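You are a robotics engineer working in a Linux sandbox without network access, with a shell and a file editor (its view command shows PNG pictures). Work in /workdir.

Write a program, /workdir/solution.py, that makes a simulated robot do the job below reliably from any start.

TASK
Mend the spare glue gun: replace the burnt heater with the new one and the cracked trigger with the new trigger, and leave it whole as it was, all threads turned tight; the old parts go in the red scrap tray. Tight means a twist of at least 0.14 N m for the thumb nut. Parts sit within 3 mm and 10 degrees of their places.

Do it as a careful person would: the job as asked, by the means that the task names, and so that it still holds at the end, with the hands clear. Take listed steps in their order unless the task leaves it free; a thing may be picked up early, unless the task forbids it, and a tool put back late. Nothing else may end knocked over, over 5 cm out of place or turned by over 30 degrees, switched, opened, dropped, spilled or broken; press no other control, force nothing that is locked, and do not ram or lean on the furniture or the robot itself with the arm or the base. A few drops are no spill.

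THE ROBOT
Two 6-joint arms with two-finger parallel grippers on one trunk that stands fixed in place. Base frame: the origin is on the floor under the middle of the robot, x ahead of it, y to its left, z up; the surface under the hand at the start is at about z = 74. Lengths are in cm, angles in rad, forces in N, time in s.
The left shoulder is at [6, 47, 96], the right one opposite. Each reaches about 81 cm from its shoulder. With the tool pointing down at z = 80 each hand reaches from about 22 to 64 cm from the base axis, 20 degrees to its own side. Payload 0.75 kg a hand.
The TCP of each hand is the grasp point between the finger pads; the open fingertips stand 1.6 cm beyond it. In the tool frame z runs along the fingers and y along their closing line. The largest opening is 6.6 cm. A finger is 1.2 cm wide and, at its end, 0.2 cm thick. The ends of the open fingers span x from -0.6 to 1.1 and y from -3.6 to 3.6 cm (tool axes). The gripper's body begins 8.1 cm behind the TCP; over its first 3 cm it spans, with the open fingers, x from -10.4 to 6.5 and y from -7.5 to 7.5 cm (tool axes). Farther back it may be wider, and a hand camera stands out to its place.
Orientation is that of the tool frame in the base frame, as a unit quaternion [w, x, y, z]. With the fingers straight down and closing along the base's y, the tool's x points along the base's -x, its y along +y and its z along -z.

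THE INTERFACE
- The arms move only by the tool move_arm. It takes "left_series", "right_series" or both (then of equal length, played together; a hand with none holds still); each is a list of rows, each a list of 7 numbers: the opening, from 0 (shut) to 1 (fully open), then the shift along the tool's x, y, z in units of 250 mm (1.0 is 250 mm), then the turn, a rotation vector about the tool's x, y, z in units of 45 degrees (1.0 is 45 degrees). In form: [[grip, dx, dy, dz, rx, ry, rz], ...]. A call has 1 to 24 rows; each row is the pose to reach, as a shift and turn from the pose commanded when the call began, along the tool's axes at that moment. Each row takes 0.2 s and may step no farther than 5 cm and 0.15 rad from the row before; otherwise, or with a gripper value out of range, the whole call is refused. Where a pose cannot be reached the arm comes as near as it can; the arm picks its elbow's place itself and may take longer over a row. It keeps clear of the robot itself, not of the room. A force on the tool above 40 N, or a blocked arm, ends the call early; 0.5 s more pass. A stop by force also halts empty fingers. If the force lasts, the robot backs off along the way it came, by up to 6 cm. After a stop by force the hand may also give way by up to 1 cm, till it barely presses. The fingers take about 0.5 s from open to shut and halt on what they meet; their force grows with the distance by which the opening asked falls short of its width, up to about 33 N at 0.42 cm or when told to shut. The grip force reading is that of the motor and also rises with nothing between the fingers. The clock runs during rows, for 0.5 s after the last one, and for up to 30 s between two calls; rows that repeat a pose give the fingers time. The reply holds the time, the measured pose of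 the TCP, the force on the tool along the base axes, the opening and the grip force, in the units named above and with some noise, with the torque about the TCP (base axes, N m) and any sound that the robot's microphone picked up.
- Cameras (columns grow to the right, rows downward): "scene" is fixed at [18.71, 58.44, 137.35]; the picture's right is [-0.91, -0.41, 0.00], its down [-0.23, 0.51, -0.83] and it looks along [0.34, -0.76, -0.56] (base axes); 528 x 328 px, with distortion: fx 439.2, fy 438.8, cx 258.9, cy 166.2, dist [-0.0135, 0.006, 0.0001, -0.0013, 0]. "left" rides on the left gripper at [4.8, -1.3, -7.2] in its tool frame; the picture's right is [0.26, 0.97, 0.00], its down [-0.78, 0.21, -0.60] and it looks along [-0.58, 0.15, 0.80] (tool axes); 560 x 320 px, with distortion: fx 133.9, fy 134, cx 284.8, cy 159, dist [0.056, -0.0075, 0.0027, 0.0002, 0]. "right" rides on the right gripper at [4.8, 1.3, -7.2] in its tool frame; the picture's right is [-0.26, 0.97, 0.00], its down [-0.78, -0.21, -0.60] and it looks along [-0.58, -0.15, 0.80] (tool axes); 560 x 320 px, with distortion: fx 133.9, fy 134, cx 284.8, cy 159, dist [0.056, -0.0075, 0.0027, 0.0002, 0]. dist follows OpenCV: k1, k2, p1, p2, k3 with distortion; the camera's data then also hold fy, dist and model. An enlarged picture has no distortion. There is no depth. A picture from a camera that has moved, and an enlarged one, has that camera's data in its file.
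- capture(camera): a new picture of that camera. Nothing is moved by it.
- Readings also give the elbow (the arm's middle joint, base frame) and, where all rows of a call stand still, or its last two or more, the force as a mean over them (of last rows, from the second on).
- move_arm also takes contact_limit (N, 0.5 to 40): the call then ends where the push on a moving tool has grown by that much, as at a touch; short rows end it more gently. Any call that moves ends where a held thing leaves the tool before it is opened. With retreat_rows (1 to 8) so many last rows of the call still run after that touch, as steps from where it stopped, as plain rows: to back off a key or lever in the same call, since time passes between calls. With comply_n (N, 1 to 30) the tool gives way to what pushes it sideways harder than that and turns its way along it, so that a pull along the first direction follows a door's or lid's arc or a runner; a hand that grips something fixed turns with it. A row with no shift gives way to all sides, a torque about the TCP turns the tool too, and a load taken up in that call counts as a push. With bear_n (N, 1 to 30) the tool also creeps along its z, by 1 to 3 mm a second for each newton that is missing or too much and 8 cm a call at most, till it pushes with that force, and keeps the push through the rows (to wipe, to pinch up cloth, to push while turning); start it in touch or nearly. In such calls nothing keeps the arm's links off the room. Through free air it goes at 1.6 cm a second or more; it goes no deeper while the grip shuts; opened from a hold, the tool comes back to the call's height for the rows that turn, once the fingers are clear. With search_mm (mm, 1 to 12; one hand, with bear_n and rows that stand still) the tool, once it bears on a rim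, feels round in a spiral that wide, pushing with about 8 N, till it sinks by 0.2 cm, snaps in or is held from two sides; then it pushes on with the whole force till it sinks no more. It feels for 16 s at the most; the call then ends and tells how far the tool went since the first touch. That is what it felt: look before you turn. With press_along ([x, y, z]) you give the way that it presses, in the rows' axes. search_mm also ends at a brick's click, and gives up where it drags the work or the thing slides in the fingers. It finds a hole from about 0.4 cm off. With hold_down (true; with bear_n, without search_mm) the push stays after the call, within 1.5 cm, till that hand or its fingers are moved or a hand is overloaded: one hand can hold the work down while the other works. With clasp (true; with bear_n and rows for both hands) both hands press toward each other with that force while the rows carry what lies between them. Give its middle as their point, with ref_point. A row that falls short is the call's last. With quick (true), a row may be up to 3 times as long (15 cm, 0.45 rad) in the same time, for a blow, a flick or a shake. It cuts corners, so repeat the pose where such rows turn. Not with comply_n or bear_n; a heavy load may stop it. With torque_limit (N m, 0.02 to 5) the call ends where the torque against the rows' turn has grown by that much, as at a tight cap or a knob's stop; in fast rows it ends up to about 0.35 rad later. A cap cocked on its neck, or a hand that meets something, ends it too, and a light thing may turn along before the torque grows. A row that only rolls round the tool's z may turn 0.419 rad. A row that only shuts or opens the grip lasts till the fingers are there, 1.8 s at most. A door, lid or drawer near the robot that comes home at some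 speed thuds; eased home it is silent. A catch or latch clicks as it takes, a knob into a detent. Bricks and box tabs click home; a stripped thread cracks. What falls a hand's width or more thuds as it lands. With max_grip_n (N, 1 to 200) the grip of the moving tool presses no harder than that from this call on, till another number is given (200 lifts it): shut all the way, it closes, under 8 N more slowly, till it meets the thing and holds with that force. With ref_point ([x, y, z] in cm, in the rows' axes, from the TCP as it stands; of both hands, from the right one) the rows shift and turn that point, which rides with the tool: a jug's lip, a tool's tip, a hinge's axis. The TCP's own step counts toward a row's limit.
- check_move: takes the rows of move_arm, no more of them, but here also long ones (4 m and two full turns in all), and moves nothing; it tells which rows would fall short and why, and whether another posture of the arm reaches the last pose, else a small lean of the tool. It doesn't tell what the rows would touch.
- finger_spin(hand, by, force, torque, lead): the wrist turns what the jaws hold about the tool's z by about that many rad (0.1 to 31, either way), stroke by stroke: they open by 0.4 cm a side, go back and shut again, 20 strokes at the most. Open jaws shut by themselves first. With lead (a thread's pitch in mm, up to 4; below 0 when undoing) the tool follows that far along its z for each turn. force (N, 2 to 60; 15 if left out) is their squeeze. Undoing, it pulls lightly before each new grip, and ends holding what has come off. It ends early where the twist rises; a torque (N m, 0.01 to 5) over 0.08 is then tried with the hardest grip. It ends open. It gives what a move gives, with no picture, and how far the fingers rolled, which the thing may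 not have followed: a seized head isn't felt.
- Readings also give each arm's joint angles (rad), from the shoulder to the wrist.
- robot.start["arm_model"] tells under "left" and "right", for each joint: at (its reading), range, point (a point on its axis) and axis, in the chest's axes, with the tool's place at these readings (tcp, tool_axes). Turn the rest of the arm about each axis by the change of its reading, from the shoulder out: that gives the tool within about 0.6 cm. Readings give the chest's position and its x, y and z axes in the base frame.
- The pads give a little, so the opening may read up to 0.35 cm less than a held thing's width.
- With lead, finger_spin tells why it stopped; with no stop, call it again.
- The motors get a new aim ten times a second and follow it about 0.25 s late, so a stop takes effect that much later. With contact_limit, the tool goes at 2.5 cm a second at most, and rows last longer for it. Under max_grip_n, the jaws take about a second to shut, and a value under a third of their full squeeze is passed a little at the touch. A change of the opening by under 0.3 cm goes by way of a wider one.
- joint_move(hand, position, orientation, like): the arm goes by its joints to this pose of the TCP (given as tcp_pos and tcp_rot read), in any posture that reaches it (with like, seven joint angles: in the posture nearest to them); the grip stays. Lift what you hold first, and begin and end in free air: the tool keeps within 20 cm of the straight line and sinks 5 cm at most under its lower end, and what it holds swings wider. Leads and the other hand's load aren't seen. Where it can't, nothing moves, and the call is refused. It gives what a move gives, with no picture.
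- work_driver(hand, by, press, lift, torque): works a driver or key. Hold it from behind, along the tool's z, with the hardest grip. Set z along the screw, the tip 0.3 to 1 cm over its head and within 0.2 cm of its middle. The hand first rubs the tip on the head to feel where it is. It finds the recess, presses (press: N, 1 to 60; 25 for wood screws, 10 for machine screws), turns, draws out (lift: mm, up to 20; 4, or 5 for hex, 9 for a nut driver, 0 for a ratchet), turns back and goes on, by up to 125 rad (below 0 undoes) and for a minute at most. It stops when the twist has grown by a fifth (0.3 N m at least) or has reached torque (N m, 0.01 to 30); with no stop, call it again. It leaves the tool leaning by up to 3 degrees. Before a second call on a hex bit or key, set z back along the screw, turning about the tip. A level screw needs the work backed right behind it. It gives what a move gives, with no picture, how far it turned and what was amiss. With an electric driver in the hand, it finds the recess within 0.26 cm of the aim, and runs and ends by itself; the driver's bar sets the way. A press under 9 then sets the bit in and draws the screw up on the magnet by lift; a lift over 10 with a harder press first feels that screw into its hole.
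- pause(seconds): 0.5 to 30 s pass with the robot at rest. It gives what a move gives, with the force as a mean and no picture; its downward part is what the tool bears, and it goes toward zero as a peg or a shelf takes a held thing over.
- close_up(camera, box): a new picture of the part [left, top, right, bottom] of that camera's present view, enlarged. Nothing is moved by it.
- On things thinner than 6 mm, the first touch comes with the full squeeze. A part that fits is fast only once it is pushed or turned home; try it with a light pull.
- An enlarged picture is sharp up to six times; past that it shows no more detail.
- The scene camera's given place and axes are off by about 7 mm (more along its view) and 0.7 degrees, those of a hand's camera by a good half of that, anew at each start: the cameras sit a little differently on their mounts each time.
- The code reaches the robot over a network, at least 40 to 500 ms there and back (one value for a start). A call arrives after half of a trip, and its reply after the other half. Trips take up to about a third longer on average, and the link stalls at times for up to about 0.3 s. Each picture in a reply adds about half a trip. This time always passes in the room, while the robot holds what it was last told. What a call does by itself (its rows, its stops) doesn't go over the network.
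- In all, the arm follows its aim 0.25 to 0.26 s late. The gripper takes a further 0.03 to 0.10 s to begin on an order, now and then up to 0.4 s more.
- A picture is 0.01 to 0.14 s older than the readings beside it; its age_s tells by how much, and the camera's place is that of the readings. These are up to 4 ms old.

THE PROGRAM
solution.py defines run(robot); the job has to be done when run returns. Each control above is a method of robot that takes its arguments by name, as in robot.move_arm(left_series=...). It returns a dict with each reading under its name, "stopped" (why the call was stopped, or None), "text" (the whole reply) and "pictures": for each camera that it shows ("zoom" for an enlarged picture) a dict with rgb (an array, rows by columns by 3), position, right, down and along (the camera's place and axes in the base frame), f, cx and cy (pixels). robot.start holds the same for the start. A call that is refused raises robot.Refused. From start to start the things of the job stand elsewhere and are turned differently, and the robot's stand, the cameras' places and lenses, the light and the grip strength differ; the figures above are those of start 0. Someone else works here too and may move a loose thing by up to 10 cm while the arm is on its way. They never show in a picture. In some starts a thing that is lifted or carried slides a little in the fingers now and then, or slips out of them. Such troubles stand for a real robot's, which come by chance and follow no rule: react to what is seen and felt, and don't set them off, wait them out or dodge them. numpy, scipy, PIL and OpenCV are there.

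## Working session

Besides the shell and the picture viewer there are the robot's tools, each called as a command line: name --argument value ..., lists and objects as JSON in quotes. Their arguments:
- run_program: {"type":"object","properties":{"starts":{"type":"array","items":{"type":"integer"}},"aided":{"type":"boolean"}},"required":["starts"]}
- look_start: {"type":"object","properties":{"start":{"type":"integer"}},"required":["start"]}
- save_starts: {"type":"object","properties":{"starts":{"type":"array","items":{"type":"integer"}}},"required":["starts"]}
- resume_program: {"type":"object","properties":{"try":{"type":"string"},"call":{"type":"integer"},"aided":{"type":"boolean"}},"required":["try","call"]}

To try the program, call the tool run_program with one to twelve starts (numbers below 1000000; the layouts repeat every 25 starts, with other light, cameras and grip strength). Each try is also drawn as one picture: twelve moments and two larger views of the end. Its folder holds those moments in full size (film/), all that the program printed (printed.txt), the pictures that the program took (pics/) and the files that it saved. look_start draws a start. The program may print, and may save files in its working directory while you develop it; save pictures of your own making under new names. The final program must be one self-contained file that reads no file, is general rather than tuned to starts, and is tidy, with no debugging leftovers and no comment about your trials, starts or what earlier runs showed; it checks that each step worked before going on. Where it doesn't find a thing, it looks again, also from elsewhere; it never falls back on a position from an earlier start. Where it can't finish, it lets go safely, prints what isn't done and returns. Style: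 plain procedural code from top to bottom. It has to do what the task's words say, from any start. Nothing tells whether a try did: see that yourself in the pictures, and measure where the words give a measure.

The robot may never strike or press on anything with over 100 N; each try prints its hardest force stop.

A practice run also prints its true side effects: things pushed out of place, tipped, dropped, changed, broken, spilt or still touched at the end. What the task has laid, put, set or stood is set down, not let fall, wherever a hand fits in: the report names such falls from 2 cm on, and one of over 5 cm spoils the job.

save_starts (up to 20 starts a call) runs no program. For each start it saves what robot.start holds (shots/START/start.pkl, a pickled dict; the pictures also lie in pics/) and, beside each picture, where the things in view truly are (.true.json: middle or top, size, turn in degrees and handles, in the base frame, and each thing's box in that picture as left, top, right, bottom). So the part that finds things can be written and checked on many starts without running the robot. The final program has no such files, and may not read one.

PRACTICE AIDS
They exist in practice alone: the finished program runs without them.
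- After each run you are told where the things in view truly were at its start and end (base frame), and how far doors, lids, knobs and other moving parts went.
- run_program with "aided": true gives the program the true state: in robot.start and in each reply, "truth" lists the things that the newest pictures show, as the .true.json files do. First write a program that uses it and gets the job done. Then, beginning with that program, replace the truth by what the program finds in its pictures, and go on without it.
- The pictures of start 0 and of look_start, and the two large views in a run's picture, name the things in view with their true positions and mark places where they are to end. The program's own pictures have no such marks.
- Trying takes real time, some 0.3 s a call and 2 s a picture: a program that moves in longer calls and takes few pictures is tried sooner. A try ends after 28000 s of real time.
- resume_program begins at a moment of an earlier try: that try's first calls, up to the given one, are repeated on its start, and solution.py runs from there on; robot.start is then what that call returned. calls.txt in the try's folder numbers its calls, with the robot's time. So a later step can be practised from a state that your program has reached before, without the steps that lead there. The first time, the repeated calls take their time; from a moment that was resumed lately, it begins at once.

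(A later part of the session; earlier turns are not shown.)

```bash
cd /workdir && wc -l src/*.py && ls runs | tail -20 && cat src/g_nuts.py
```

```text
  174 src/a_geom.py
  191 src/b_fit.py
   64 src/c_shapes.py
  381 src/d_arm.py
  291 src/e_see.py
  434 src/f_carry.py
  176 src/g_nuts.py
  121 src/h_job.py
 1832 total
026_start0
027_start0
028_start1
028_start11
028_start5
028_start9
029_start12
029_start20
029_start8
030_start33
030_start58
030_start8
031_start102
031_start105
031_start109
031_start111
032_start103
032_start104
032_start113
032_start134
# ---------------------------------------------------------------- thumb nuts

# The thread's pitch (cm) and length (degrees); the grips (N) to run a nut and to tighten it.
PITCH, THREAD, LAST_TURN = 0.08, 2160, 280
LIGHT, FIRM = 10, 26
# The twists to be read on a nut that has come home and on a tight one (N m): well over the 0.14 asked for, as the joints' friction adds to them.
SNUG, TIGHT = 0.11, 0.24
# A far nut is turned with the tool leaning out to it. Leans, and how far the hand then turns to either side (degrees).
STROKES = ((0, 150), (10, 75), (15, 70), (20, 65), (25, 60), (30, 55), (30, 45), (32, 35))


def nut_grip(hand, nut, turn, lean):
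    """The tool's pose on a nut, turned so far from the arm's own heading. An upright tool has its axis close to the nut's."""
    foot = nut["pose"][:3, 3]
    yaw = bearing(hand, foot) + turn
    slant = np.sin(np.radians(lean))
    return pose(foot + (0, 0, 0.38 + 0.2 * slant), tool_down(yaw, lean, yaw)) @ pose((-PAD - 0.4 * slant if lean else -0.12, 0, -TIP))


def turn_of(hand, nut, lean):
    """How far the tool is turned from the arm's own heading."""
    return wrap(yaw_of(hand["at"] @ inv(nut_grip(hand, nut, 0, lean))))


def stroke_for(job, nut):
    """The hand that turns a nut best, its lean, and its turn to either side."""
    for lean, sweep in STROKES:
        for hand in sorted(job["hands"], key=lambda hand: hand["resting"]):
            if all(margin(hand, nut_grip(hand, nut, turn, lean)) > 0 for turn in (-sweep, 0, sweep)):
                return hand, lean, sweep
    raise Trouble("no hand can turn the %s" % nut["name"])


def height_of(job, nut):
    return (inv(job["gun"]["pose"]) @ nut["pose"])[2, 3]


def on_stud(job, nut):
    if nut["lost"]:
        find(job, nut)
    return nut["on"] is job["gun"] and norm(apply(inv(job["gun"]["pose"]), middle_of(nut))[:2] - nut["stud"]) < 0.4


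def see_nut(hand, job, nut):
    """Corrects the gun's pose and the height of a nut on its stud. Returns whether the nut was seen."""
    gun = job["gun"]
    pic = close_view(hand, around(nut["pose"][:3, 3], 4.5))
    if not see_gun(job, pic):
        raise Setback("the gun doesn't show under the %s" % nut["name"])
    M, score = fit([pic], NUT, gun["pose"] @ flat(*nut["stud"], height_of(job, nut)), (0.02, 0.02, 0.3, 0.1, 0.1, 0.1), reach=14)
    print("   nut", (inv(gun["pose"]) @ M)[:3, 3].round(3), round(score, 2))  # DEV
    if score > 0.38:
        nut["pose"] = gun["pose"] @ flat(*nut["stud"], (inv(gun["pose"]) @ M)[2, 3])
    return score > 0.38


def come_to_nut(hand, job, nut, lean):
    """Puts the open fingers round a nut on its stud."""
    take_turn(hand, job)
    rise(hand, job, 6)
    ask_opening(hand, nut["width"] + SPARE)
    travel(hand, at_height(hand, nut_grip(hand, nut, 0, lean), job["floor"] + 6.5))
    glide(hand, raised(nut_grip(hand, nut, 0, lean), 2.0))
    if not see_nut(hand, job, nut):
        nut["lost"] = True
        raise Setback("the %s isn't on its stud" % nut["name"])
    settle(hand, raised(nut_grip(hand, nut, 0, lean), 1.4), 0.2, 0.35, 3)
    glide(hand, nut_grip(hand, nut, 0, lean), straight=True)


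def turn_to(hand, nut, turn, lean, lift=0.0, step=None, **options):
    """Turns the tool about a nut's axis to a heading, and raises it or lets it bear down by a little."""
    angle = turn - turn_of(hand, nut, lean)
    count = int(abs(angle) / (step or (7.9 if lean else 23.2))) + 1
    shares = np.arange(1, count + 1) / count
    if lean:
        arc = [raised(about(nut["pose"][:3, 3], rot([0, 0, np.radians(angle * s)])) @ hand["at"], lift * min(1, 4 * s)) for s in shares]
        return follow(hand, arc, bearing_down=lift <= 0, **options)
    hand["way"] = (np.arange(6) == 1) * float(lift < 0)
    aim = aim_for(hand, inverse(hand, raised(hand["at"], min(lift, 0)), hand["joints"]), hand["way"])
    return play(hand, [aim] * (lift < 0) + [aim @ flat(yaw=-angle * s) for s in shares], **options)


def stroke(hand, job, nut, first, last, lean, force, lift=0.0):
    """Takes a new grip on a nut at one heading and turns it to another. Returns how far the fingers turned."""
    ask_opening(hand, nut["width"] + SPARE)
    turn_to(hand, nut, first, lean, 0.1)
    seen = see_nut(hand, job, nut)
    grip = nut_grip(hand, nut, first, lean)
    if not settle(hand, grip, 0.2, 0.2, 0) and not settle(hand, grip, 0.13, 0.2, 3) and not settle(hand, grip, 0.35, 0.35, 2):
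        raise Setback("the fingers don't get round the %s" % nut["name"])
    ask_opening(hand, 0)
    before = miss_of(hand, grip)  # DEV
    turn_to(hand, nut, last, lean, lift, max_grip_n=force)
    print("   stroke", np.round(before, 2), np.round(miss_of(hand, nut_grip(hand, nut, last, lean)), 2), hand["opening"], hand["push"], job_clock(job))  # DEV
    if hand["opening"] < 1.4:
        nut["lost"] = not seen
        raise Setback("the fingers missed the %s" % nut["name"])
    return turn_of(hand, nut, lean) - first


def comes_off(hand, job, nut):
    """Lifts a gripped nut a little. Where the gun comes along, puts both back and returns False."""
    gun, start = job["gun"], hand["at"]
    nut["pose"] = gun["pose"] @ flat(*nut["stud"], NUT_FREE)
    take_hold(hand, nut)
    lift_out(hand, nut["entry"])
    pic, shape = close_view(hand, around(nut["pose"][:3, 3], 4.5)), outside_of(job, gun)[0]
    stayed, followed = [fit([pic], shape, M @ gun["pose"], (0.3, 0.3, 0.05, tilt, tilt, 1), 0.4, 1, [(NUT, nut["pose"])])[1]
                        for M, tilt in ((np.eye(4), 0.2), (hand["at"] @ inv(start), 1.5))]
    print("   stayed", stayed, "followed", followed)  # DEV
    if followed > stayed + 0.05:
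        glide(hand, start, free=False, straight=True)
        hand["holds"], nut["on"] = None, gun
    return hand["holds"] is nut


def undo(job, nut):
    """Turns a nut off its stud and ends holding it."""
    hand, lean, sweep = stroke_for(job, nut)
    come_to_nut(hand, job, nut, lean)
    for _ in range(THREAD // sweep):
        turned = stroke(hand, job, nut, -sweep, sweep, lean, FIRM if nut["left"] > THREAD - 100 else LIGHT)
        nut.setdefault("tight", height_of(job, nut))
        left = THREAD - (height_of(job, nut) - nut["tight"]) / PITCH * 360
        nut["left"] = max(nut["left"], left - 400) - turned
        print("   left", round(nut["left"]), round(left))  # DEV
        if nut["left"] < -200:
            if comes_off(hand, job, nut):
                return
            nut["left"] = 100
    raise Trouble("the %s doesn't come off" % nut["name"])


def tighten(hand, job, nut, lean, sweep, force):
    """Turns a nut on in small steps, with a grip that slips before the thread would strip. Returns the twists that it read, least first."""
    turn, twists = sweep - 6, [0.0, 0.0]
    stroke(hand, job, nut, sweep, turn, lean, force)
    height = np.clip(miss_of(hand, nut_grip(hand, nut, turn, lean))[1], -0.1, 0.15)
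    while turn > -sweep and sorted(twists)[-2] < TIGHT:
        turn = max(turn - (6 if twists[-1] > SNUG else 13), -sweep)
        grip = raised(nut_grip(hand, nut, turn, lean), height)
        twists.append(glide(hand, grip, free=False)[hand["name"] + "_moment"][2])
        print("   step", turn, twists[-1], hand["opening"], np.round(miss_of(hand, grip), 2), hand["push"])  # DEV
        if hand["opening"] < 1.6 or miss_of(hand, grip)[0] > 0.45:
            return sorted(twists[:-1])
    return sorted(twists)


def do_up(job, nut):
    """Sets a nut on its stud, runs it down the thread and tightens it."""
    if not on_stud(job, nut):
        bring(job, nut, lambda: seats_for(job, nut, flat(*nut["stud"], NUT_FREE)))
        nut["left"] = THREAD
    hand, lean, sweep = stroke_for(job, nut)
    come_to_nut(hand, job, nut, lean)
    for _ in range(THREAD // sweep):
        if nut["left"] < LAST_TURN + 60:
            break
        half = min(sweep, (nut["left"] - LAST_TURN) / 2)
        turned = stroke(hand, job, nut, half, -half, lean, LIGHT, -0.2 if height_of(job, nut) > nut["tight"] + 0.38 else 0.0)
        nut["left"] = 0.75 * nut["left"] + 0.25 * (height_of(job, nut) - nut["tight"]) / PITCH * 360 + turned
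        print("   left", round(nut["left"]))  # DEV
    else:
        raise Trouble("the %s doesn't take its thread" % nut["name"])
    force = FIRM
    for _ in range(14):
        twist = tighten(hand, job, nut, max(lean, 4), min(sweep, 60), force)[-2]
        print("   twist", twist, job_clock(job))  # DEV
        if twist >= TIGHT:
            open_up(hand, job, nut["width"])
            if see_nut(hand, job, nut) and height_of(job, nut) < nut["tight"] + 0.2:
                return rise(hand, job, 6)
            raise Setback("the %s is tight but not home" % nut["name"])
        force = min(force + 2 * (twist > SNUG), 32)
    raise Trouble("the %s doesn't get tight" % nut["name"])
```

```bash
cd /workdir && cat src/d_arm.py
```

```text
# ---------------------------------------------------------------- arms

JOINTS = [0, 1, 3, 4, 5, 6]
FULL_OPENING = 6.64
DOWN = np.diag([-1.0, 1.0, -1.0])
# Friction: by how much each joint's aim must lead it (rad) to turn it down and up its range, and the least turn worth asking for.
LEAD = np.array([[-0.0027, -0.042, -0.012, -0.003, -0.0055, -0.004], [0.0027, -0.0075, 0.001, 0.003, 0.002, 0.004]])
LEAST_TURN = np.array([0.0005, 0.001, 0.0025, 0.0015, 0.0015, 0.004])
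# The upward force that a hand reads when it has come down on something.
TOUCH = 4.5


class Trouble(Exception):
    """A step that could not be done."""


class Setback(Exception):
    """A try that went wrong and may be repeated."""


def square(axes):
    u, _, v = np.linalg.svd(np.array(axes, float).T)
    return u @ v


def new_hand(robot, name):
    """All that is known of one hand. Its joints and its pose are the readings, corrected by what the pictures show."""
    model, chest = robot.start["arm_model"][name], pose(robot.start["chest position"], square(robot.start["chest axes"]))
    hand = {"robot": robot, "name": name, "side": 1 if name == "left" else -1, "drift": np.zeros(6), "grip": 1.0, "sent grip": 1.0,
            "zero": np.array(model["at"])[JOINTS], "range": np.array(model["range"])[JOINTS],
            "axes": unit(np.array(model["axis"])[JOINTS]) @ chest[:3, :3].T, "points": apply(chest, np.array(model["point"])[JOINTS]),
            "home": chest @ pose(model["tcp"], square(model["tool_axes"])), "way": np.zeros(6),
            "offsets": np.zeros(6), "base": np.eye(4), "trued": False, "resting": False, "holds": None}
    note(hand, robot.start)
    hand["aim"] = hand["read"]
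    hand["lens"] = robot.start["pictures"][name]
    hand["mount"] = inv(hand["read"]) @ pose(hand["lens"]["position"], square([hand["lens"][axis] for axis in ("right", "down", "along")]))
    return hand


def locate(hand, read):
    q = inverse(hand, hand["base"] @ read, hand["angles"])
    hand["read"], hand["joints"] = read, (hand["angles"] if q is None else q) + hand["offsets"]
    hand["at"] = forward(hand, hand["joints"])[0]


def note(hand, reply):
    name = hand["name"]
    w, x, y, z = reply[name + "_tcp_rot"]
    hand["angles"] = np.array(reply[name + "_joint angles"])[JOINTS]
    hand["opening"], hand["push"] = reply[name + "_opening"], reply[name + "_contact_force"][2]
    locate(hand, pose(reply[name + "_tcp_pos"], Rotation.from_quat([x, y, z, w]).as_matrix()))
    if reply["stopped"]:
        hand["aim"] = hand["read"]
    thing = hand["holds"]
    if thing:
        thing["pose"] = hand["at"] @ thing["held"]
        if hand["opening"] < 0.55 * thing["width"] or "left the tool" in (reply["stopped"] or ""):
            hand["holds"], thing["lost"] = None, True
            raise Setback("the %s slipped out of the fingers" % thing["name"])
    return reply


def forward(hand, q):
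    """The tool's pose at these joint angles, and its rates of change with them."""
    M, lines = hand["base"], []
    for axis, point, turn in zip(hand["axes"], hand["points"], q - hand["zero"]):
        lines.append((M[:3, :3] @ axis, M[:3, :3] @ point + M[:3, 3]))
        M = M @ about(point, rot(axis * turn))
    M = M @ hand["home"]
    axes, points = np.array(lines).transpose(1, 0, 2)
    return M, np.c_[np.cross(axes, M[:3, 3] - points), axes].T


def ways(turns, share=1.0):
    return np.sign(turns) * (np.abs(turns) > share * LEAST_TURN)


def lead(hand, way):
    return hand["drift"] + LEAD.mean(0) + way * (LEAD[1] - LEAD[0]) / 2


def aim_for(hand, q, way):
    """The pose to command so that the joints, turning these ways (-1, 0 or 1), come to rest at q."""
    return inv(hand["base"]) @ forward(hand, q - hand["offsets"] + lead(hand, way))[0]


def inverse(hand, target, q):
    """The joint angles near q that reach a pose, or None."""
    for _ in range(25):
        M, J = forward(hand, q)
        miss = np.r_[target[:3, 3] - M[:3, 3], rotvec(target[:3, :3] @ M[:3, :3].T)]
        if np.abs(miss).max() < 1e-4:
            return q
        step = np.linalg.lstsq(J, miss, rcond=None)[0]
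        q = q + step * min(1.0, 0.6 / np.abs(step).max())
        q[2] = max(q[2], 0.25)
    return None


def turn_between(a, b, axis):
    """The turn about an axis that takes a toward b."""
    across = axis[[1, 2, 0]] * a[[2, 0, 1]] - axis[[2, 0, 1]] * a[[1, 2, 0]]
    return np.arctan2(across @ b, a @ b - (a @ axis) * (b @ axis))


def posture(hand, target):
    """The usual joint angles (elbow up, forearm unrolled) for a pose, or None where it is out of reach."""
    axes, (shoulder, elbow, wrist) = hand["axes"], hand["points"][[1, 2, 4]]
    change = inv(hand["base"]) @ target @ inv(hand["home"])
    upper, fore, reach = elbow - shoulder, wrist - elbow, apply(change, wrist) - shoulder
    bend = (reach @ reach - upper @ upper - fore @ fore) / (2 * norm(upper) * norm(fore))
    if abs(bend) > 0.98:
        return None
    turns = np.zeros(6)
    turns[0] = turn_between(upper + fore, reach, axes[0])
    bent = turn_between(upper, fore, axes[2])
    turns[2] = np.sign(bent) * np.arccos(bend) - bent
    swing, bending = rot(axes[0] * turns[0]), rot(axes[2] * turns[2])
    turns[1] = turn_between(upper + bending @ fore, swing.T @ reach, axes[1])
    rest = (swing @ rot(axes[1] * turns[1]) @ bending).T @ change[:3, :3]
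    bent = turn_between(axes[3], axes[5], axes[4])
    turns[4] = np.sign(bent) * np.arccos(np.clip(axes[3] @ rest @ axes[5], -1, 1)) - bent
    bending = rot(axes[4] * turns[4])
    turns[3] = turn_between(bending @ axes[5], rest @ axes[5], axes[3])
    turns[5] = turn_between(axes[4], (rot(axes[3] * turns[3]) @ bending).T @ rest @ axes[4], axes[5])
    return (hand["zero"] + turns + np.pi) % (2 * np.pi) - np.pi


def margin(hand, target):
    """How far (rad) the joints are from the ends of their useful ranges at a pose; below 0 if out of reach."""
    q = posture(hand, target)
    if q is None:
        return -1.0
    (low, high), q = hand["range"].T, q - hand["offsets"]
    return min((high - q).min() - 0.05, (q - low).min() - 0.05, (q[2] - 0.45) / 2, (q[4] - 0.3) / 2, 1.3 - abs(q[3]))


def between(A, B, share):
    return pose(A[:3, 3] + share * (B[:3, 3] - A[:3, 3]), A[:3, :3] @ rot(share * rotvec(inv(A) @ B)))


def at_ease(hand):
    """The aim with which friction holds every joint where it is."""
    return aim_for(hand, hand["joints"], np.zeros(6))


def play(hand, aims, **options):
    """Sends a list of aims, one a row; a new opening comes first, with the arm at ease. Returns the last reply."""
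    goals = [(hand["grip"], aim) for aim in aims]
    if hand["grip"] != hand["sent grip"] or not aims:
        goals = [(hand["sent grip"], at_ease(hand)), (hand["grip"], at_ease(hand))] + goals
    last, steps, hand["sent grip"] = hand["aim"], [], hand["grip"]
    for grip, aim in goals:
        D = inv(last) @ aim
        only_rolls = norm(D[:3, 3]) + norm(D[:2, 2]) < 1e-6
        count = int(max(norm(D[:3, 3]) / 4.8, norm(rotvec(D)) / (0.41 if only_rolls else 0.145))) + 1
        steps += [(grip, between(last, aim, (k + 1) / count)) for k in range(count)]
        last = aim
    for first in range(0, len(steps), 24):
        shifts = [(grip, inv(hand["aim"]) @ aim) for grip, aim in steps[first:first + 24]]
        rows = [[float(v) for v in (grip, *D[:3, 3] / 25, *rotvec(D) / (np.pi / 4))] for grip, D in shifts]
        hand["aim"] = steps[first:first + 24][-1][1]
        reply = note(hand, hand["robot"].move_arm(**{hand["name"] + "_series": rows}, **options))
        if reply["stopped"]:
            break
    return reply


def follow(hand, poses, bearing_down=False, **options):
    """Moves the tool through poses, each joint's aim leading it by its friction. Bearing down, the shoulder never lifts."""
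    path = [hand["joints"]]
    for M in poses:
        path.append(inverse(hand, M, path[-1]))
        if path[-1] is None:
            raise Setback("a place is out of the %s hand's reach" % hand["name"])
    aims = []
    for before, q in zip(path, path[1:]):
        way = ways(q - before, 1 / len(poses))
        way[1] = max(way[1], 0.5) if bearing_down else way[1]
        if not aims and way[1] != hand["way"][1]:
            aims.append(aim_for(hand, before, 0.8 * way))
        aims.append(aim_for(hand, q, way))
    reply = play(hand, aims + aims[-1:], **options)
    hand["way"] = way
    return reply


def move(hand, target, step=3.0, **options):
    """Moves the tool in a straight line to a pose."""
    D = inv(hand["at"]) @ target
    count = int(max(norm(D[:3, 3]) / step, norm(rotvec(D)) / 0.13)) + 1
    return follow(hand, [between(hand["at"], target, (k + 1) / count) for k in range(count)], **options)


def learn(hand, before, aimed):
    """Corrects the leads by those that the joints show after a move through free air."""
    shown, way = aimed - hand["joints"], ways(hand["joints"] - before, 1.5)
    expected = np.where(way != 0, lead(hand, way), np.clip(shown, lead(hand, -1), lead(hand, 1)))
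    hand["drift"] = np.clip(hand["drift"] + 0.5 * np.clip(shown - expected, -0.016, 0.016), -0.03, 0.03)


def aim_joints(hand, q, way, free):
    before, aimed, aim = hand["joints"], q + lead(hand, way), aim_for(hand, q, way)
    x, y, z, w = Rotation.from_matrix(aim[:3, :3]).as_quat()
    like = np.insert(aimed - hand["offsets"], 2, 0)
    hand["way"] = way
    try:
        reply = hand["robot"].joint_move(hand=hand["name"], position=aim[:3, 3].tolist(), orientation=[w, x, y, z], like=like.tolist())
    except hand["robot"].Refused:
        return play(hand, [aim, aim])
    hand["aim"] = aim
    note(hand, reply)
    if free and not reply["stopped"] and hand["push"] < TOUCH:
        learn(hand, before, aimed)
    return reply


def miss_of(hand, target):
    """How far the fingertips are beside, and above, where they would be with the tool at a pose."""
    miss = apply(hand["at"], (0, 0, TIP)) - apply(target, (0, 0, TIP))
    return norm(miss[:2]), miss[2]


def check_arrival(hand, target, limit):
    """Where the hand has stayed far beside its goal, stops it from pushing on."""
    if miss_of(hand, target)[0] > limit:
        aim_joints(hand, hand["joints"], np.zeros(6), False)
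        raise Setback("the %s hand didn't get where it was sent" % hand["name"])


def glide(hand, target, free=True, straight=False):
    """A short, exact move. A straight one first takes up the shoulder's friction; a free one teaches the leads."""
    goal = inverse(hand, target, hand["joints"])
    if goal is None:
        raise Setback("a place is out of the %s hand's reach" % hand["name"])
    way = ways(goal - hand["joints"])
    if straight and way[1] and way[1] != hand["way"][1]:
        aim_joints(hand, hand["joints"], 0.7 * way * (np.arange(6) == 1), False)
    reply = aim_joints(hand, goal, way, free)
    check_arrival(hand, target, 1.8)
    return reply


def settle(hand, target, beside, above, tries):
    """Glides until the readings show a pose within these limits. Returns whether they do."""
    for attempt in range(tries + 1):
        miss = miss_of(hand, target)
        if miss[0] < beside and abs(miss[1]) < above and norm(rotvec(inv(hand["at"]) @ target)) < 0.012 + 0.1 * beside:
            return True
        if attempt == tries or (attempt and hand["push"] > 2 * TOUCH):
            return False
        glide(hand, target)


def lowest(hand, M):
    """The height of the lowest point of the fingertips and of what they hold, with the tool at M."""
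    tips = level(rect(-0.2, 0.9, -hand["opening"] / 2, hand["opening"] / 2), TIP)
    points = np.vstack([tips, apply(hand["holds"]["held"], hand["holds"]["dots"])]) if hand["holds"] else tips
    return apply(M, points)[:, 2].min()


def at_height(hand, M, height):
    """The pose M, raised if need be so that nothing of the hand or its load is below a height."""
    return raised(M, max(0.0, height - lowest(hand, M)))


def travel(hand, target):
    """Goes to a pose through free air, the joints turning evenly and the lowest point rising or sinking evenly."""
    goal = posture(hand, target)
    goal = None if goal is None else inverse(hand, target, goal)
    if goal is None:
        raise Setback("a place is out of the %s hand's reach" % hand["name"])
    start, aims, hand["drift"] = hand["joints"].copy(), [], 0.5 * hand["drift"]
    heights = lowest(hand, hand["at"]), lowest(hand, target)
    roll = np.degrees(goal[5] - start[5] - goal[0] + start[0])
    if abs(roll) > 30 and abs(start[5] + np.radians(roll)) < 3.0 and tilt_of(hand["at"]) > (178 if hand["holds"] else 168):
        count = int(abs(roll) / 23) + 1
        sense = np.sign(hand["axes"][5] @ hand["home"][:3, 2])
        aims = [at_ease(hand) @ flat(yaw=sense * roll * (k + 1) / count) for k in range(count)]
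        start[5] += np.radians(roll)
    D = inv(forward(hand, start)[0]) @ target
    count = int(max(norm(D[:3, 3]) / 4.0, norm(rotvec(D)) / 0.125, abs(goal[5] - start[5]) / 0.3)) + 1
    before = start
    for share in np.arange(1, count + 1) / count:
        q = start + (goal - start) * share
        M = forward(hand, q)[0]
        even = inverse(hand, raised(M, heights[0] + share * (heights[1] - heights[0]) - lowest(hand, M)), q)
        q = q if even is None else even
        way, before = ways(q - before, 1 / count), q
        aims.append(aim_for(hand, q, way))
    reply = play(hand, aims + aims[-1:])
    hand["way"] = way
    if reply["stopped"]:
        raise Setback("the %s hand was stopped on its way" % hand["name"])
    check_arrival(hand, target, 3.5)


def ask_opening(hand, width):
    """The fingers go to this opening before the next move."""
    hand["grip"] = float(np.clip(width / FULL_OPENING, 0, 1))
    if hand["grip"] != hand["sent grip"]:
        hand["way"] = np.zeros(6)


def set_opening(hand, width, **options):
    ask_opening(hand, width)
    return play(hand, [], **options)


def tool_down(yaw, lean=0.0, toward=0.0):
    """The tool's axes, pointing down with the camera on the side opposite to yaw, and leaning in a direction (degrees)."""
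    a = np.radians(toward)
    return rot(np.radians(lean) * np.array([np.sin(a), -np.cos(a), 0])) @ rot([0, 0, np.radians(yaw)]) @ DOWN


def distance(hand, point):
    return norm(np.asarray(point)[:2] - hand["points"][1, :2])


def bearing(hand, point):
    d = np.asarray(point)[:2] - hand["points"][1, :2]
    return np.degrees(np.arctan2(d[1], d[0]))


# ---------------------------------------------------------------- hand cameras

def finger_triangles(opening):
    return np.vstack([moved(FINGER_BULK, pose((0, s * opening / 2, 0), np.diag([1, s, 1.0])))["tris"] for s in (1, -1)])


def placed(hand, pic):
    """Adds to a picture of a hand camera where the tool, the camera and the fingers are."""
    pic["tool"], pic["pose"] = hand["at"], hand["at"] @ hand["mount"]
    pic["fingers"] = apply(inv(hand["mount"]), finger_triangles(hand["opening"]))
    return pic


def close_view(hand, points):
    """An enlarged picture that just holds these points."""
    height, width = hand["lens"]["rgb"].shape[:2]
    uv = pixels(hand["lens"], apply(inv(hand["at"] @ hand["mount"]), points))
    low, high = np.clip(uv.min(0), 0, (width, height)), np.clip(uv.max(0), 0, (width, height))
    half = np.array([width, height]) / 2 * np.clip(((high - low) / (width, height)).max(), 1 / 6, 0.7)
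    middle = np.clip((low + high) / 2, half, (width, height) - half)
    box = [int(round(v)) for v in (*(middle - half), *(middle + half))]
    return placed(hand, hand["robot"].close_up(camera=hand["name"], box=box)["pictures"]["zoom"])


def around(point, radius):
    return np.asarray(point) + radius * np.vstack([np.eye(3), -np.eye(3)])


def find_mount(hand):
    """Finds where the camera truly sits, from the open fingers in its picture."""
    pair = join(*[moved(FINGER, pose((0, s * hand["opening"] / 2, 0), np.diag([1, s, 1.0]))) for s in (1, -1)])
    pic = close_view(hand, apply(hand["at"], [(x, y, z) for x in (-1.5, 1.5) for y in (-4.6, 4.6) for z in (0, 2.4)]))
    pic["fingers"] = pic["fingers"][:0]
    tries = [fit([pic], pair, pic["tool"] @ pose((0, 0, z)), (0.6, 0.6, 0.6, 0.3, 0.3, 0.3), span=1.2, reach=16) for z in (-0.3, 0.4, 1.1)]
    tool, score = max(tries, key=lambda t: t[1])
    if score > 0.55:
        hand["mount"] = inv(tool) @ pic["pose"]
    return score > 0.55


def true_up(hand, views, guess, height):
    """Finds the joints' offsets and the camera's place from views (joint angles, pose in the camera's axes) of a level thing near a height.

    Returns the thing's pose and how far the views still disagree (cm)."""
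    def misses(x):
        thing, mount = inv(flat(*x[12:])), nudged(np.eye(4), x[6:12]) @ hand["mount"]
        gaps = [thing @ forward(hand, q + x[:6])[0] @ mount @ seen for q, seen in views]
        gaps = [np.r_[D[:3, 3] / 0.04, rotvec(D) / 0.003] for D in gaps]
        return np.r_[np.concatenate(gaps), x[:6] / [0.002, 0.05, 0.05, 0.05, 0.05, 0.05], x[6:12] / [0.05, 0.03, 0.15, 0.005, 0.005, 0.005],
                     (x[14] - height) / 0.15]

    result = least_squares(misses, np.r_[np.zeros(12), guess[:3, 3], yaw_of(guess)], x_scale="jac", loss="soft_l1", f_scale=2.0)
    hand["offsets"] = hand["offsets"] + result.x[:6]
    hand["mount"] = nudged(np.eye(4), result.x[6:12]) @ hand["mount"]
    locate(hand, hand["read"])
    return flat(*result.x[12:]), 0.04 * np.sqrt(np.mean(result.fun[:6 * len(views)] ** 2))
```

```bash
cd /workdir && cat src/e_see.py src/h_job.py
```

```text
# ---------------------------------------------------------------- things and where they are

# Colours, as ranges of red, blue and light against the bench's beige (logarithms).
COLOURS = {"green": ((-9, -0.35), (-9, 9), (-1.3, 9)), "red": ((0.4, 9), (-0.3, 9), (-9, 9)), "orange": ((0.22, 0.9), (-9, -0.13), (-9, 9)),
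           "brass": ((-0.15, 0.3), (-9, -0.2), (-9, 9)), "dark": ((-0.3, 0.35), (-0.2, 9), (-9, -0.5))}
SEEN = 0.45
# Tilts (degrees): up to the first a thing is taken to lie level; past the second it is laid flat before use.
LEVEL, ASKEW = 9, 15
ANYHOW = (0.5, 0.5, 0.5, 10, 10, 10)


def new_thing(job, name, kind, on=None, seat=None, **more):
    """A thing of the job. One that is on another moves with it; one without a pose has not been found yet."""
    thing = {"turns": (0,), "rolls": (0,), **KINDS[kind], "name": name, "kind": kind, "on": on, "lost": on is None, **more}
    thing["pose"] = None if on is None else on["pose"] @ (SEATS[kind] if seat is None else seat)
    thing["dots"] = dots_on(thing["shape"], 0.35)
    job["things"].append(thing)
    return thing


def middle_of(thing, M=None):
    return apply(thing["pose"] if M is None else M, (thing["dots"].min(0) + thing["dots"].max(0)) / 2)


def levelled(thing, M):
    return flat(*middle_of(thing, M), yaw_of(M)) @ pose(-middle_of(thing, np.eye(4)))


def shift(job, thing, M):
    for other in job["things"]:
        if other["on"] is thing:
            other["pose"] = M @ inv(thing["pose"]) @ other["pose"]
    thing["pose"] = M


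def known(job, *but):
    return [thing for thing in job["things"] if not thing["lost"] and not any(thing is other for other in but)]


def outside_of(job, thing):
    """The shape that a thing shows, and the things near it that may hide it. The gun's body shows together with its cover."""
    lids = [other for other in known(job) if other["on"] is thing and other["kind"] == "cover"]
    shape = join(thing["shape"], *[moved(lid["shape"], inv(thing["pose"]) @ lid["pose"]) for lid in lids])
    near = [other for other in known(job, thing, *lids) if thing["pose"] is not None and norm(middle_of(other) - middle_of(thing)) < 16]
    return shape, [(other["shape"], other["pose"]) for other in near]


def refit(job, pics, thing, spread, span=0.0, turn=0.0, reach=9):
    """Corrects a thing's pose by the pictures, if they show it. Returns how well they do."""
    shape, others = outside_of(job, thing)
    M, score = fit(pics, shape, thing["pose"], spread, span, turn, others, reach)
    if score > SEEN:
        shift(job, thing, M)
    return score


def hues(pic):
    if "hues" not in pic:
        r, g, b = np.moveaxis(np.log(cv2.GaussianBlur(pic["rgb"].astype(np.float32), (0, 0), 1.0) + 4), 2, 0)
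        values = np.dstack([r - g, b - g, g])
        beige = (g > np.percentile(g, 40)) & (r - g > -0.1) & (r - g < 0.45) & (b - g < 0)
        pic["hues"] = values - np.median(values[beige] if beige.any() else values[0], axis=0)
    return pic["hues"]


def coloured(pic, colour):
    """Which pixels have a colour, the fingers aside."""
    low, high = np.array(COLOURS[colour]).T
    mask = ((hues(pic) > low) & (hues(pic) < high)).all(2).astype(np.uint8)
    for corners in np.clip(pixels(pic, pic["fingers"]), -4000, 4000).astype(np.int32):
        cv2.fillConvexPoly(mask, corners, 0)
    return cv2.morphologyEx(mask, cv2.MORPH_OPEN, np.ones((3, 3), np.uint8))


def on_plane(pic, uv, height):
    rays = np.c_[(uv - (pic["cx"], pic["cy"])) / pic["f"], np.ones(len(uv))] @ pic["pose"][:3, :3].T
    return pic["pose"][:3, 3] + rays * (height - pic["pose"][2, 3]) / np.minimum(rays[:, 2:], -0.2)


def over(thing, point, spare=0.0):
    """Whether a point lies over the gun's body or its cover."""
    return cv2.pointPolygonTest(OUTLINE.astype(np.float32), apply(inv(thing["pose"]), point)[:2].tolist(), True) > -spare


def on_ground(job, pic, uv, thing):
    """Where pixels that show a thing lie, be it on the cover, on the board or on the bench beside the board."""
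    for cover in known(job, thing):
        if cover["kind"] == "cover" and thing["area"] < 50:
            points = on_plane(pic, uv, cover["pose"][2, 3] + 1.6 + thing["spot"][2])
            if over(cover, points.mean(0)):
                return points
    points = on_plane(pic, uv, job["floor"] + thing["spot"][2])
    if job["gun"]["lost"] or (np.abs(apply(inv(job["gun"]["pose"]), points.mean(0)) - BOARD_MIDDLE)[:2] < BOARD_HALF).all():
        return points
    return on_plane(pic, uv, job["floor"] - BOARD + thing["spot"][2])


def patches(job, pic, thing):
    """The middles of the patches of a thing's colour and size in a picture, likeliest first."""
    if not thing["colour"]:
        return []
    labels, found = cv2.connectedComponents(coloured(pic, thing["colour"]))[1], []
    for label in np.flatnonzero(np.bincount(labels.ravel())[1:] > 30) + 1:
        points = on_ground(job, pic, np.argwhere(labels == label)[:, ::-1], thing)
        depth = apply(inv(pic["pose"]), points)[:, 2]
        areas = depth ** 3 / pic["f"] ** 2 / (pic["pose"][2, 3] - points[:, 2])
        size = np.log(areas.sum() / thing["area"])
        if -1.0 < size < 1.0:
            found.append((abs(size), np.average(points, 0, areas)))
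    return [point for _, point in sorted(found, key=lambda patch: patch[0])[:3]]


def in_view(pic, thing, M):
    """The share of a thing that lies in the picture and not behind the fingers."""
    points = apply(inv(pic["pose"]) @ M, thing["dots"][::len(thing["dots"]) // 100 + 1])
    return (in_picture(pic, pixels(pic, points)) & ~hidden(points, pic["fingers"])).mean()


def search(job, pic, thing, points, slopes=(np.zeros(3),)):
    """The pose that suits a picture best, with the thing's spot near one of the points, turned anyhow and sloping in one of these ways."""
    shape = GUN if thing["kind"] == "body" else thing["shape"]
    blockers, tries = blockers_in(pic, []), []
    span = 2.0 if thing["area"] > 50 else 1.2
    for point in points:
        for slope in slopes:
            for yaw in range(0, 360 // len(thing["turns"]), 24):
                M = flat(*point, yaw) @ pose(R=rot(np.radians(slope))) @ pose(-np.array(thing["spot"]))
                tries.append(rough_fit(pic, shape, M, span, 12, blockers, 70))
    spread = ANYHOW if len(slopes) > 1 else (0.5, 0.5, 0.8, 2, 2, 5)
    tries = [fit([pic], shape, M, spread, reach=14) for M, _ in sorted(tries, key=lambda t: -t[1])[:2 + len(slopes)]]
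    return max([(M, score * in_view(pic, thing, M) ** 0.5) for M, score in tries], key=lambda t: t[1], default=(None, 0.0))


# ---------------------------------------------------------------- looking with the hands

CARRY = 4.8
LOOKOUTS = [(42, -4), (38, -26), (54, -24), (54, -4), (30, -8), (44, -42), (36, 14), (52, 16), (62, -38), (28, -38), (40, 32)]
SLOPES = [np.zeros(3)] + [25 * heading(a) for a in (0, 90, 180, 270)]
ON_EDGE = [np.array([0, 90, 0]), np.array([0, -90, 0]), np.array([90, 0, 0])]


def rise(hand, job, height=CARRY + 0.6):
    """Lifts the hand, with its load, straight up to a height over the board."""
    lift = job["floor"] + height - lowest(hand, hand["at"])
    if lift > 3:
        move(hand, raised(hand["at"], lift))
    elif lift > 0.25:
        glide(hand, raised(hand["at"], lift), straight=True)


def rest(hand, job):
    """Takes a hand out of the way, to its own side."""
    if not hand["resting"]:
        rise(hand, job, 9)
        travel(hand, pose((36, 42 * hand["side"], job["floor"] + 25), tool_down(0)))
        hand["resting"] = True


def take_turn(hand, job):
    """Makes room for one hand to work. At its first turn it learns where it truly is."""
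    for other in job["hands"]:
        if other is not hand:
            rest(other, job)
    hand["resting"] = False
    if not hand["trued"] and not job["gun"]["lost"]:
        study_gun(hand, job)


def hand_for(job, point):
    """The hand to look at a place with: one that is at work, if it gets near."""
    return min(job["hands"], key=lambda hand: max(distance(hand, point), 62) + 3 * hand["resting"] + 4 * (not hand["trued"]) + 0.1 * hand["side"])


def view_from_above(hand, job, point, height, radius, turn=0.0):
    """Takes the open hand over a place and returns a picture of it."""
    way, far = bearing(hand, point), distance(hand, point)
    tool = pose((*(np.asarray(point)[:2] + heading(way)[:2] * min(1.8, 63 - far)), job["floor"] + height),
                tool_down(way + turn, np.clip(2 * (far - 53), 0, 22), way))
    for _ in range(15):
        if margin(hand, tool) < 0:
            tool = pose(-heading(way)) @ tool
    rise(hand, job)
    if hand["holds"] is None:
        ask_opening(hand, FULL_OPENING)
    travel(hand, tool)
    return close_view(hand, level(ring(radius, *point[:2], n=8), job["floor"] + 1))


def study_gun(hand, job):
    """Looks at the gun from several sides and corrects the hand's readings by what it sees."""
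    gun, views = job["gun"], []
    G, shape = gun["pose"], outside_of(job, gun)[0]
    way = bearing(hand, G[:3, 3])
    middle = G[:3, 3] + heading(way) * min(0, 55 - distance(hand, G[:3, 3]))
    rise(hand, job)
    ask_opening(hand, FULL_OPENING)
    for out, up, yaw, lean in ((0, 14, 0, 0), (0, 14, 120, 0), (4, 10, 50, 20), (4, 10, -50, 20), (0, 14, -120, 0), (0, 9, 0, 0)):
        target = pose(middle + out * heading(way) + (0, 0, up), tool_down(way + yaw, lean, way))
        if margin(hand, target) < 0:
            continue
        travel(hand, target)
        if not views and not find_mount(hand):
            continue
        pic = close_view(hand, apply(G, level(OUTLINE, 2)))
        seen = fit([pic], shape, G, (1, 1, 1, 3, 3, 3), 2.0 if views else 3.5, 6, reach=14)[0]
        seen, score = fit([pic], shape, seen, (1, 1, 1, 3, 3, 3), 0.4, 1)
        if score > 0.55:
            G = seen
            views.append((hand["joints"], inv(pic["pose"]) @ seen))
    if len(views) < 3:
        raise Setback("the %s camera doesn't show the gun well" % hand["name"])
    G, spread = true_up(hand, views, G, job["floor"])
    print("   trued", ps(G), round(spread, 3), len(views))  # DEV
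    if any(other["trued"] for other in job["hands"]):
        hand["base"] = gun["pose"] @ inv(G)
        locate(hand, hand["read"])
    else:
        shift(job, gun, G)
        job["floor"] = G[2, 3]
    hand["trued"] = True


def taken(job, thing, point):
    """Whether a small thing that is known lies at a point."""
    return any(other["kind"] in ("nut", "heater") and norm((apply(other["pose"], other["dots"]) - point)[:, :2], axis=1).min() < 0.4
               for other in known(job, thing) if other["on"] is None)


def spot_in(job, pic, thing, point, radius):
    """The pose of a thing near a point that suits a picture best, and how well."""
    points = [p for p in patches(job, pic, thing) if norm((p - point)[:2]) < radius and not taken(job, thing, p)]
    if not thing["colour"]:
        points = [point + (x, y, 0) for x in (-2.4, 0, 2.4) for y in (-2.4, 0, 2.4)]
    elif thing["kind"] == "cover":
        points.append(point)
    best = search(job, pic, thing, points)
    if best[1] < 0.62 and "grip" in thing:
        best = max(best, search(job, pic, thing, points, SLOPES + ON_EDGE * (thing["area"] < 50)), key=lambda t: t[1])
    return best


def inspect(job, thing, point):
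    """Looks for a thing near a point, closely and from two sides. Returns whether it is there."""
    hand, big = hand_for(job, point), thing["area"] > 50
    height, radius = (15, 11) if big else (8.5, 6.5)
    take_turn(hand, job)
    first = view_from_above(hand, job, point, height, radius, -30)
    M, score = spot_in(job, first, thing, point, radius)
    if score < 0.35:
        return False
    shape = GUN if thing["kind"] == "body" else thing["shape"]
    second = view_from_above(hand, job, middle_of(thing, M), height, radius, 30)
    if hand["trued"]:
        guesses = [M, spot_in(job, second, thing, apply(M, thing["spot"]), radius / 2)[0]]
        M, score = max([fit([second, first], shape, guess, ANYHOW, reach=14) for guess in guesses if guess is not None], key=lambda t: t[1])
    else:
        M, score = fit([second], shape, M, ANYHOW, 2.0, 5, reach=14)
    print("   inspect", thing["name"], ps(M), round(tilt_of(M)), round(score, 2))  # DEV
    if score < SEEN:
        return False
    M = min([M @ about(middle_of(thing, np.eye(4)), rot([np.radians(roll), 0, 0])) for roll in thing["rolls"]], key=tilt_of)
    if tilt_of(M) < (3.5 if thing["kind"] == "cover" else LEVEL) or "grip" not in thing:
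        M = levelled(thing, M)
    if thing["pose"] is None:
        thing["pose"] = M
    shift(job, thing, M)
    gun = job["gun"]
    thing["lost"], thing["on"] = False, gun if thing is not gun and over(gun, middle_of(thing)) else None
    return True


def find(job, thing):
    """Finds a thing: first where it was last, then from above that place and from the other lookouts."""
    places = [np.array([x, y, job["floor"]]) for x, y in LOOKOUTS]
    if thing["pose"] is not None:
        last = np.r_[apply(thing["pose"], thing["spot"])[:2], job["floor"] + thing["spot"][2]]
        if inspect(job, thing, last):
            return
        places = [last] + sorted(places, key=lambda place: norm(place - last))
        job["overviews"].clear()
    for place in places:
        key = tuple(place[:2])
        if key not in job["overviews"]:
            hand = hand_for(job, place)
            take_turn(hand, job)
            job["overviews"][key] = view_from_above(hand, job, place, 18, 14)
        pic = job["overviews"][key]
        for point in patches(job, pic, thing):
            if not taken(job, thing, point) and search(job, pic, thing, [point])[1] > 0.3 and inspect(job, thing, point):
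                return
    raise Trouble("the %s isn't to be seen" % thing["name"])
# ---------------------------------------------------------------- the job

def new_job(robot):
    job = {"hands": [new_hand(robot, "left"), new_hand(robot, "right")], "things": [], "overviews": {}, "blocked": [],
           "floor": BENCH + BOARD, "squeeze": 15}
    job["gun"] = new_thing(job, "glue gun", "body")
    return job


def seats_for(job, thing, seat):
    return [(0, job["gun"], seat @ flat(yaw=turn)) for turn in thing["turns"]]


def park(job, thing):
    near = apply(job["gun"]["pose"], (-4, -12, 0) if thing["kind"] == "cover" else (10, 2, 0))
    bring(job, thing, lambda: on_board(job, thing, near))


def scrap(job, thing, tray):
    def places():
        if tray["lost"]:
            find(job, tray)
        inside = free_places(job, thing, tray, TRAY_ROOM, 0.7, thing["pose"][:3, 3], 0.7)
        return sorted([(cost * 0.2 - 0.6 * norm(middle_of(thing, seat)[:2]), anchor, seat) for cost, anchor, seat in inside], key=lambda place: place[0])

    bring(job, thing, places)


def link_seat(job, trigger, feeder):
    """The link's pose in the gun, with its eyes on the pins of the trigger and the feeder as they stand."""
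    a, b = apply(inv(job["gun"]["pose"]), [apply(trigger["pose"], (*TRIGGER_PIN, 1.8)), apply(feeder["pose"], (0, 0, 1.8))])
    return flat(*(a + b)[:2] / 2, SEATS["link"][2, 3], np.degrees(np.arctan2(*(b - a)[1::-1])))


def free_hands(job):
    """Opens and lifts the hands that are at work and hold nothing."""
    for hand in job["hands"]:
        if not hand["resting"] and hand["holds"] is None:
            if hand["sent grip"] == 0:
                open_up(hand, job, max(hand["opening"], 1.0))
            rise(hand, job)


def repeat(step, job, *things):
    """Does a step, beginning it anew after a setback."""
    for _ in range(TRIES):
        try:
            return step(job, *things)
        except Setback as setback:
            print("Again:", setback)
            last = setback
            free_hands(job)
    raise Trouble(str(last))


def put_in(job, thing):
    bring(job, thing, lambda: seats_for(job, thing, SEATS[thing["kind"]]))


def take_off(job, nut):
    if on_stud(job, nut):
        undo(job, nut)
    park(job, nut)


def put_link(job, link, trigger, feeder):
    for hand in job["hands"]:
        if not hand["resting"] and hand["holds"] is None:
            see_thing(hand, job, feeder)
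    bring(job, link, lambda: seats_for(job, link, link_seat(job, trigger, feeder)))


def stand_back(job):
    """Sets down what a hand still holds and takes both hands out of the way."""
    for hand in job["hands"]:
        if hand["holds"]:
            try:
                park(job, hand["holds"])
            except Trouble:
                if hand["holds"]:
                    move(hand, raised(hand["at"], job["floor"] - lowest(hand, hand["at"])), contact_limit=6)
                    hand["holds"] = None
    free_hands(job)
    for hand in job["hands"]:
        rest(hand, job)


def steps_for(job):
    """The things of the job, and what is to be done with them once the gun is found."""
    gun = job["gun"]
    cover, link, feeder = [new_thing(job, name, name, gun) for name in ("cover", "link", "feeder")]
    old_heater = new_thing(job, "burnt heater", "heater", gun, colour="dark", spot=(-0.5, 0, 1.6), area=13)
    old_trigger = new_thing(job, "cracked trigger", "trigger", gun, colour=None)
    nuts = [new_thing(job, name, "nut", gun, flat(*stud, NUT_TIGHT), stud=stud, left=THREAD) for name, stud in zip(("upper nut", "lower nut"), STUDS)]
    tray, heater, trigger = new_thing(job, "scrap tray", "tray"), new_thing(job, "new heater", "heater"), new_thing(job, "new trigger", "trigger")
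    return [*[("find", find, thing) for thing in (tray, heater, trigger)],
            *[("take off", take_off, nut) for nut in nuts],
            ("take off", park, cover), ("take off", park, link),
            ("scrap", scrap, old_heater, tray), ("scrap", scrap, old_trigger, tray),
            ("put in", put_in, heater), ("put in", put_in, trigger),
            ("put back", put_link, link, trigger, feeder), ("put back", put_in, cover),
            *[("do up", do_up, nut) for nut in nuts]]


def run(robot):
    job = new_job(robot)
    steps = [("find", find, job["gun"]), ("mend", None, job["gun"])]
    try:
        repeat(find, job, job["gun"])
        steps = steps_for(job)
        while steps:
            repeat(steps[0][1], job, *steps[0][2:])
            steps.pop(0)
            dev_step(job, steps)  # DEV
    except (Trouble, Setback, robot.Refused) as trouble:
        print("Stopped: %s." % trouble)
    try:
        stand_back(job)
    except (Trouble, Setback, robot.Refused) as trouble:
        print("The hands aren't clear: %s." % trouble)
    print("Not done: " + ", ".join("%s the %s" % (verb, thing["name"]) for verb, _, thing, *_ in steps) if steps else "The glue gun is mended.")
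```

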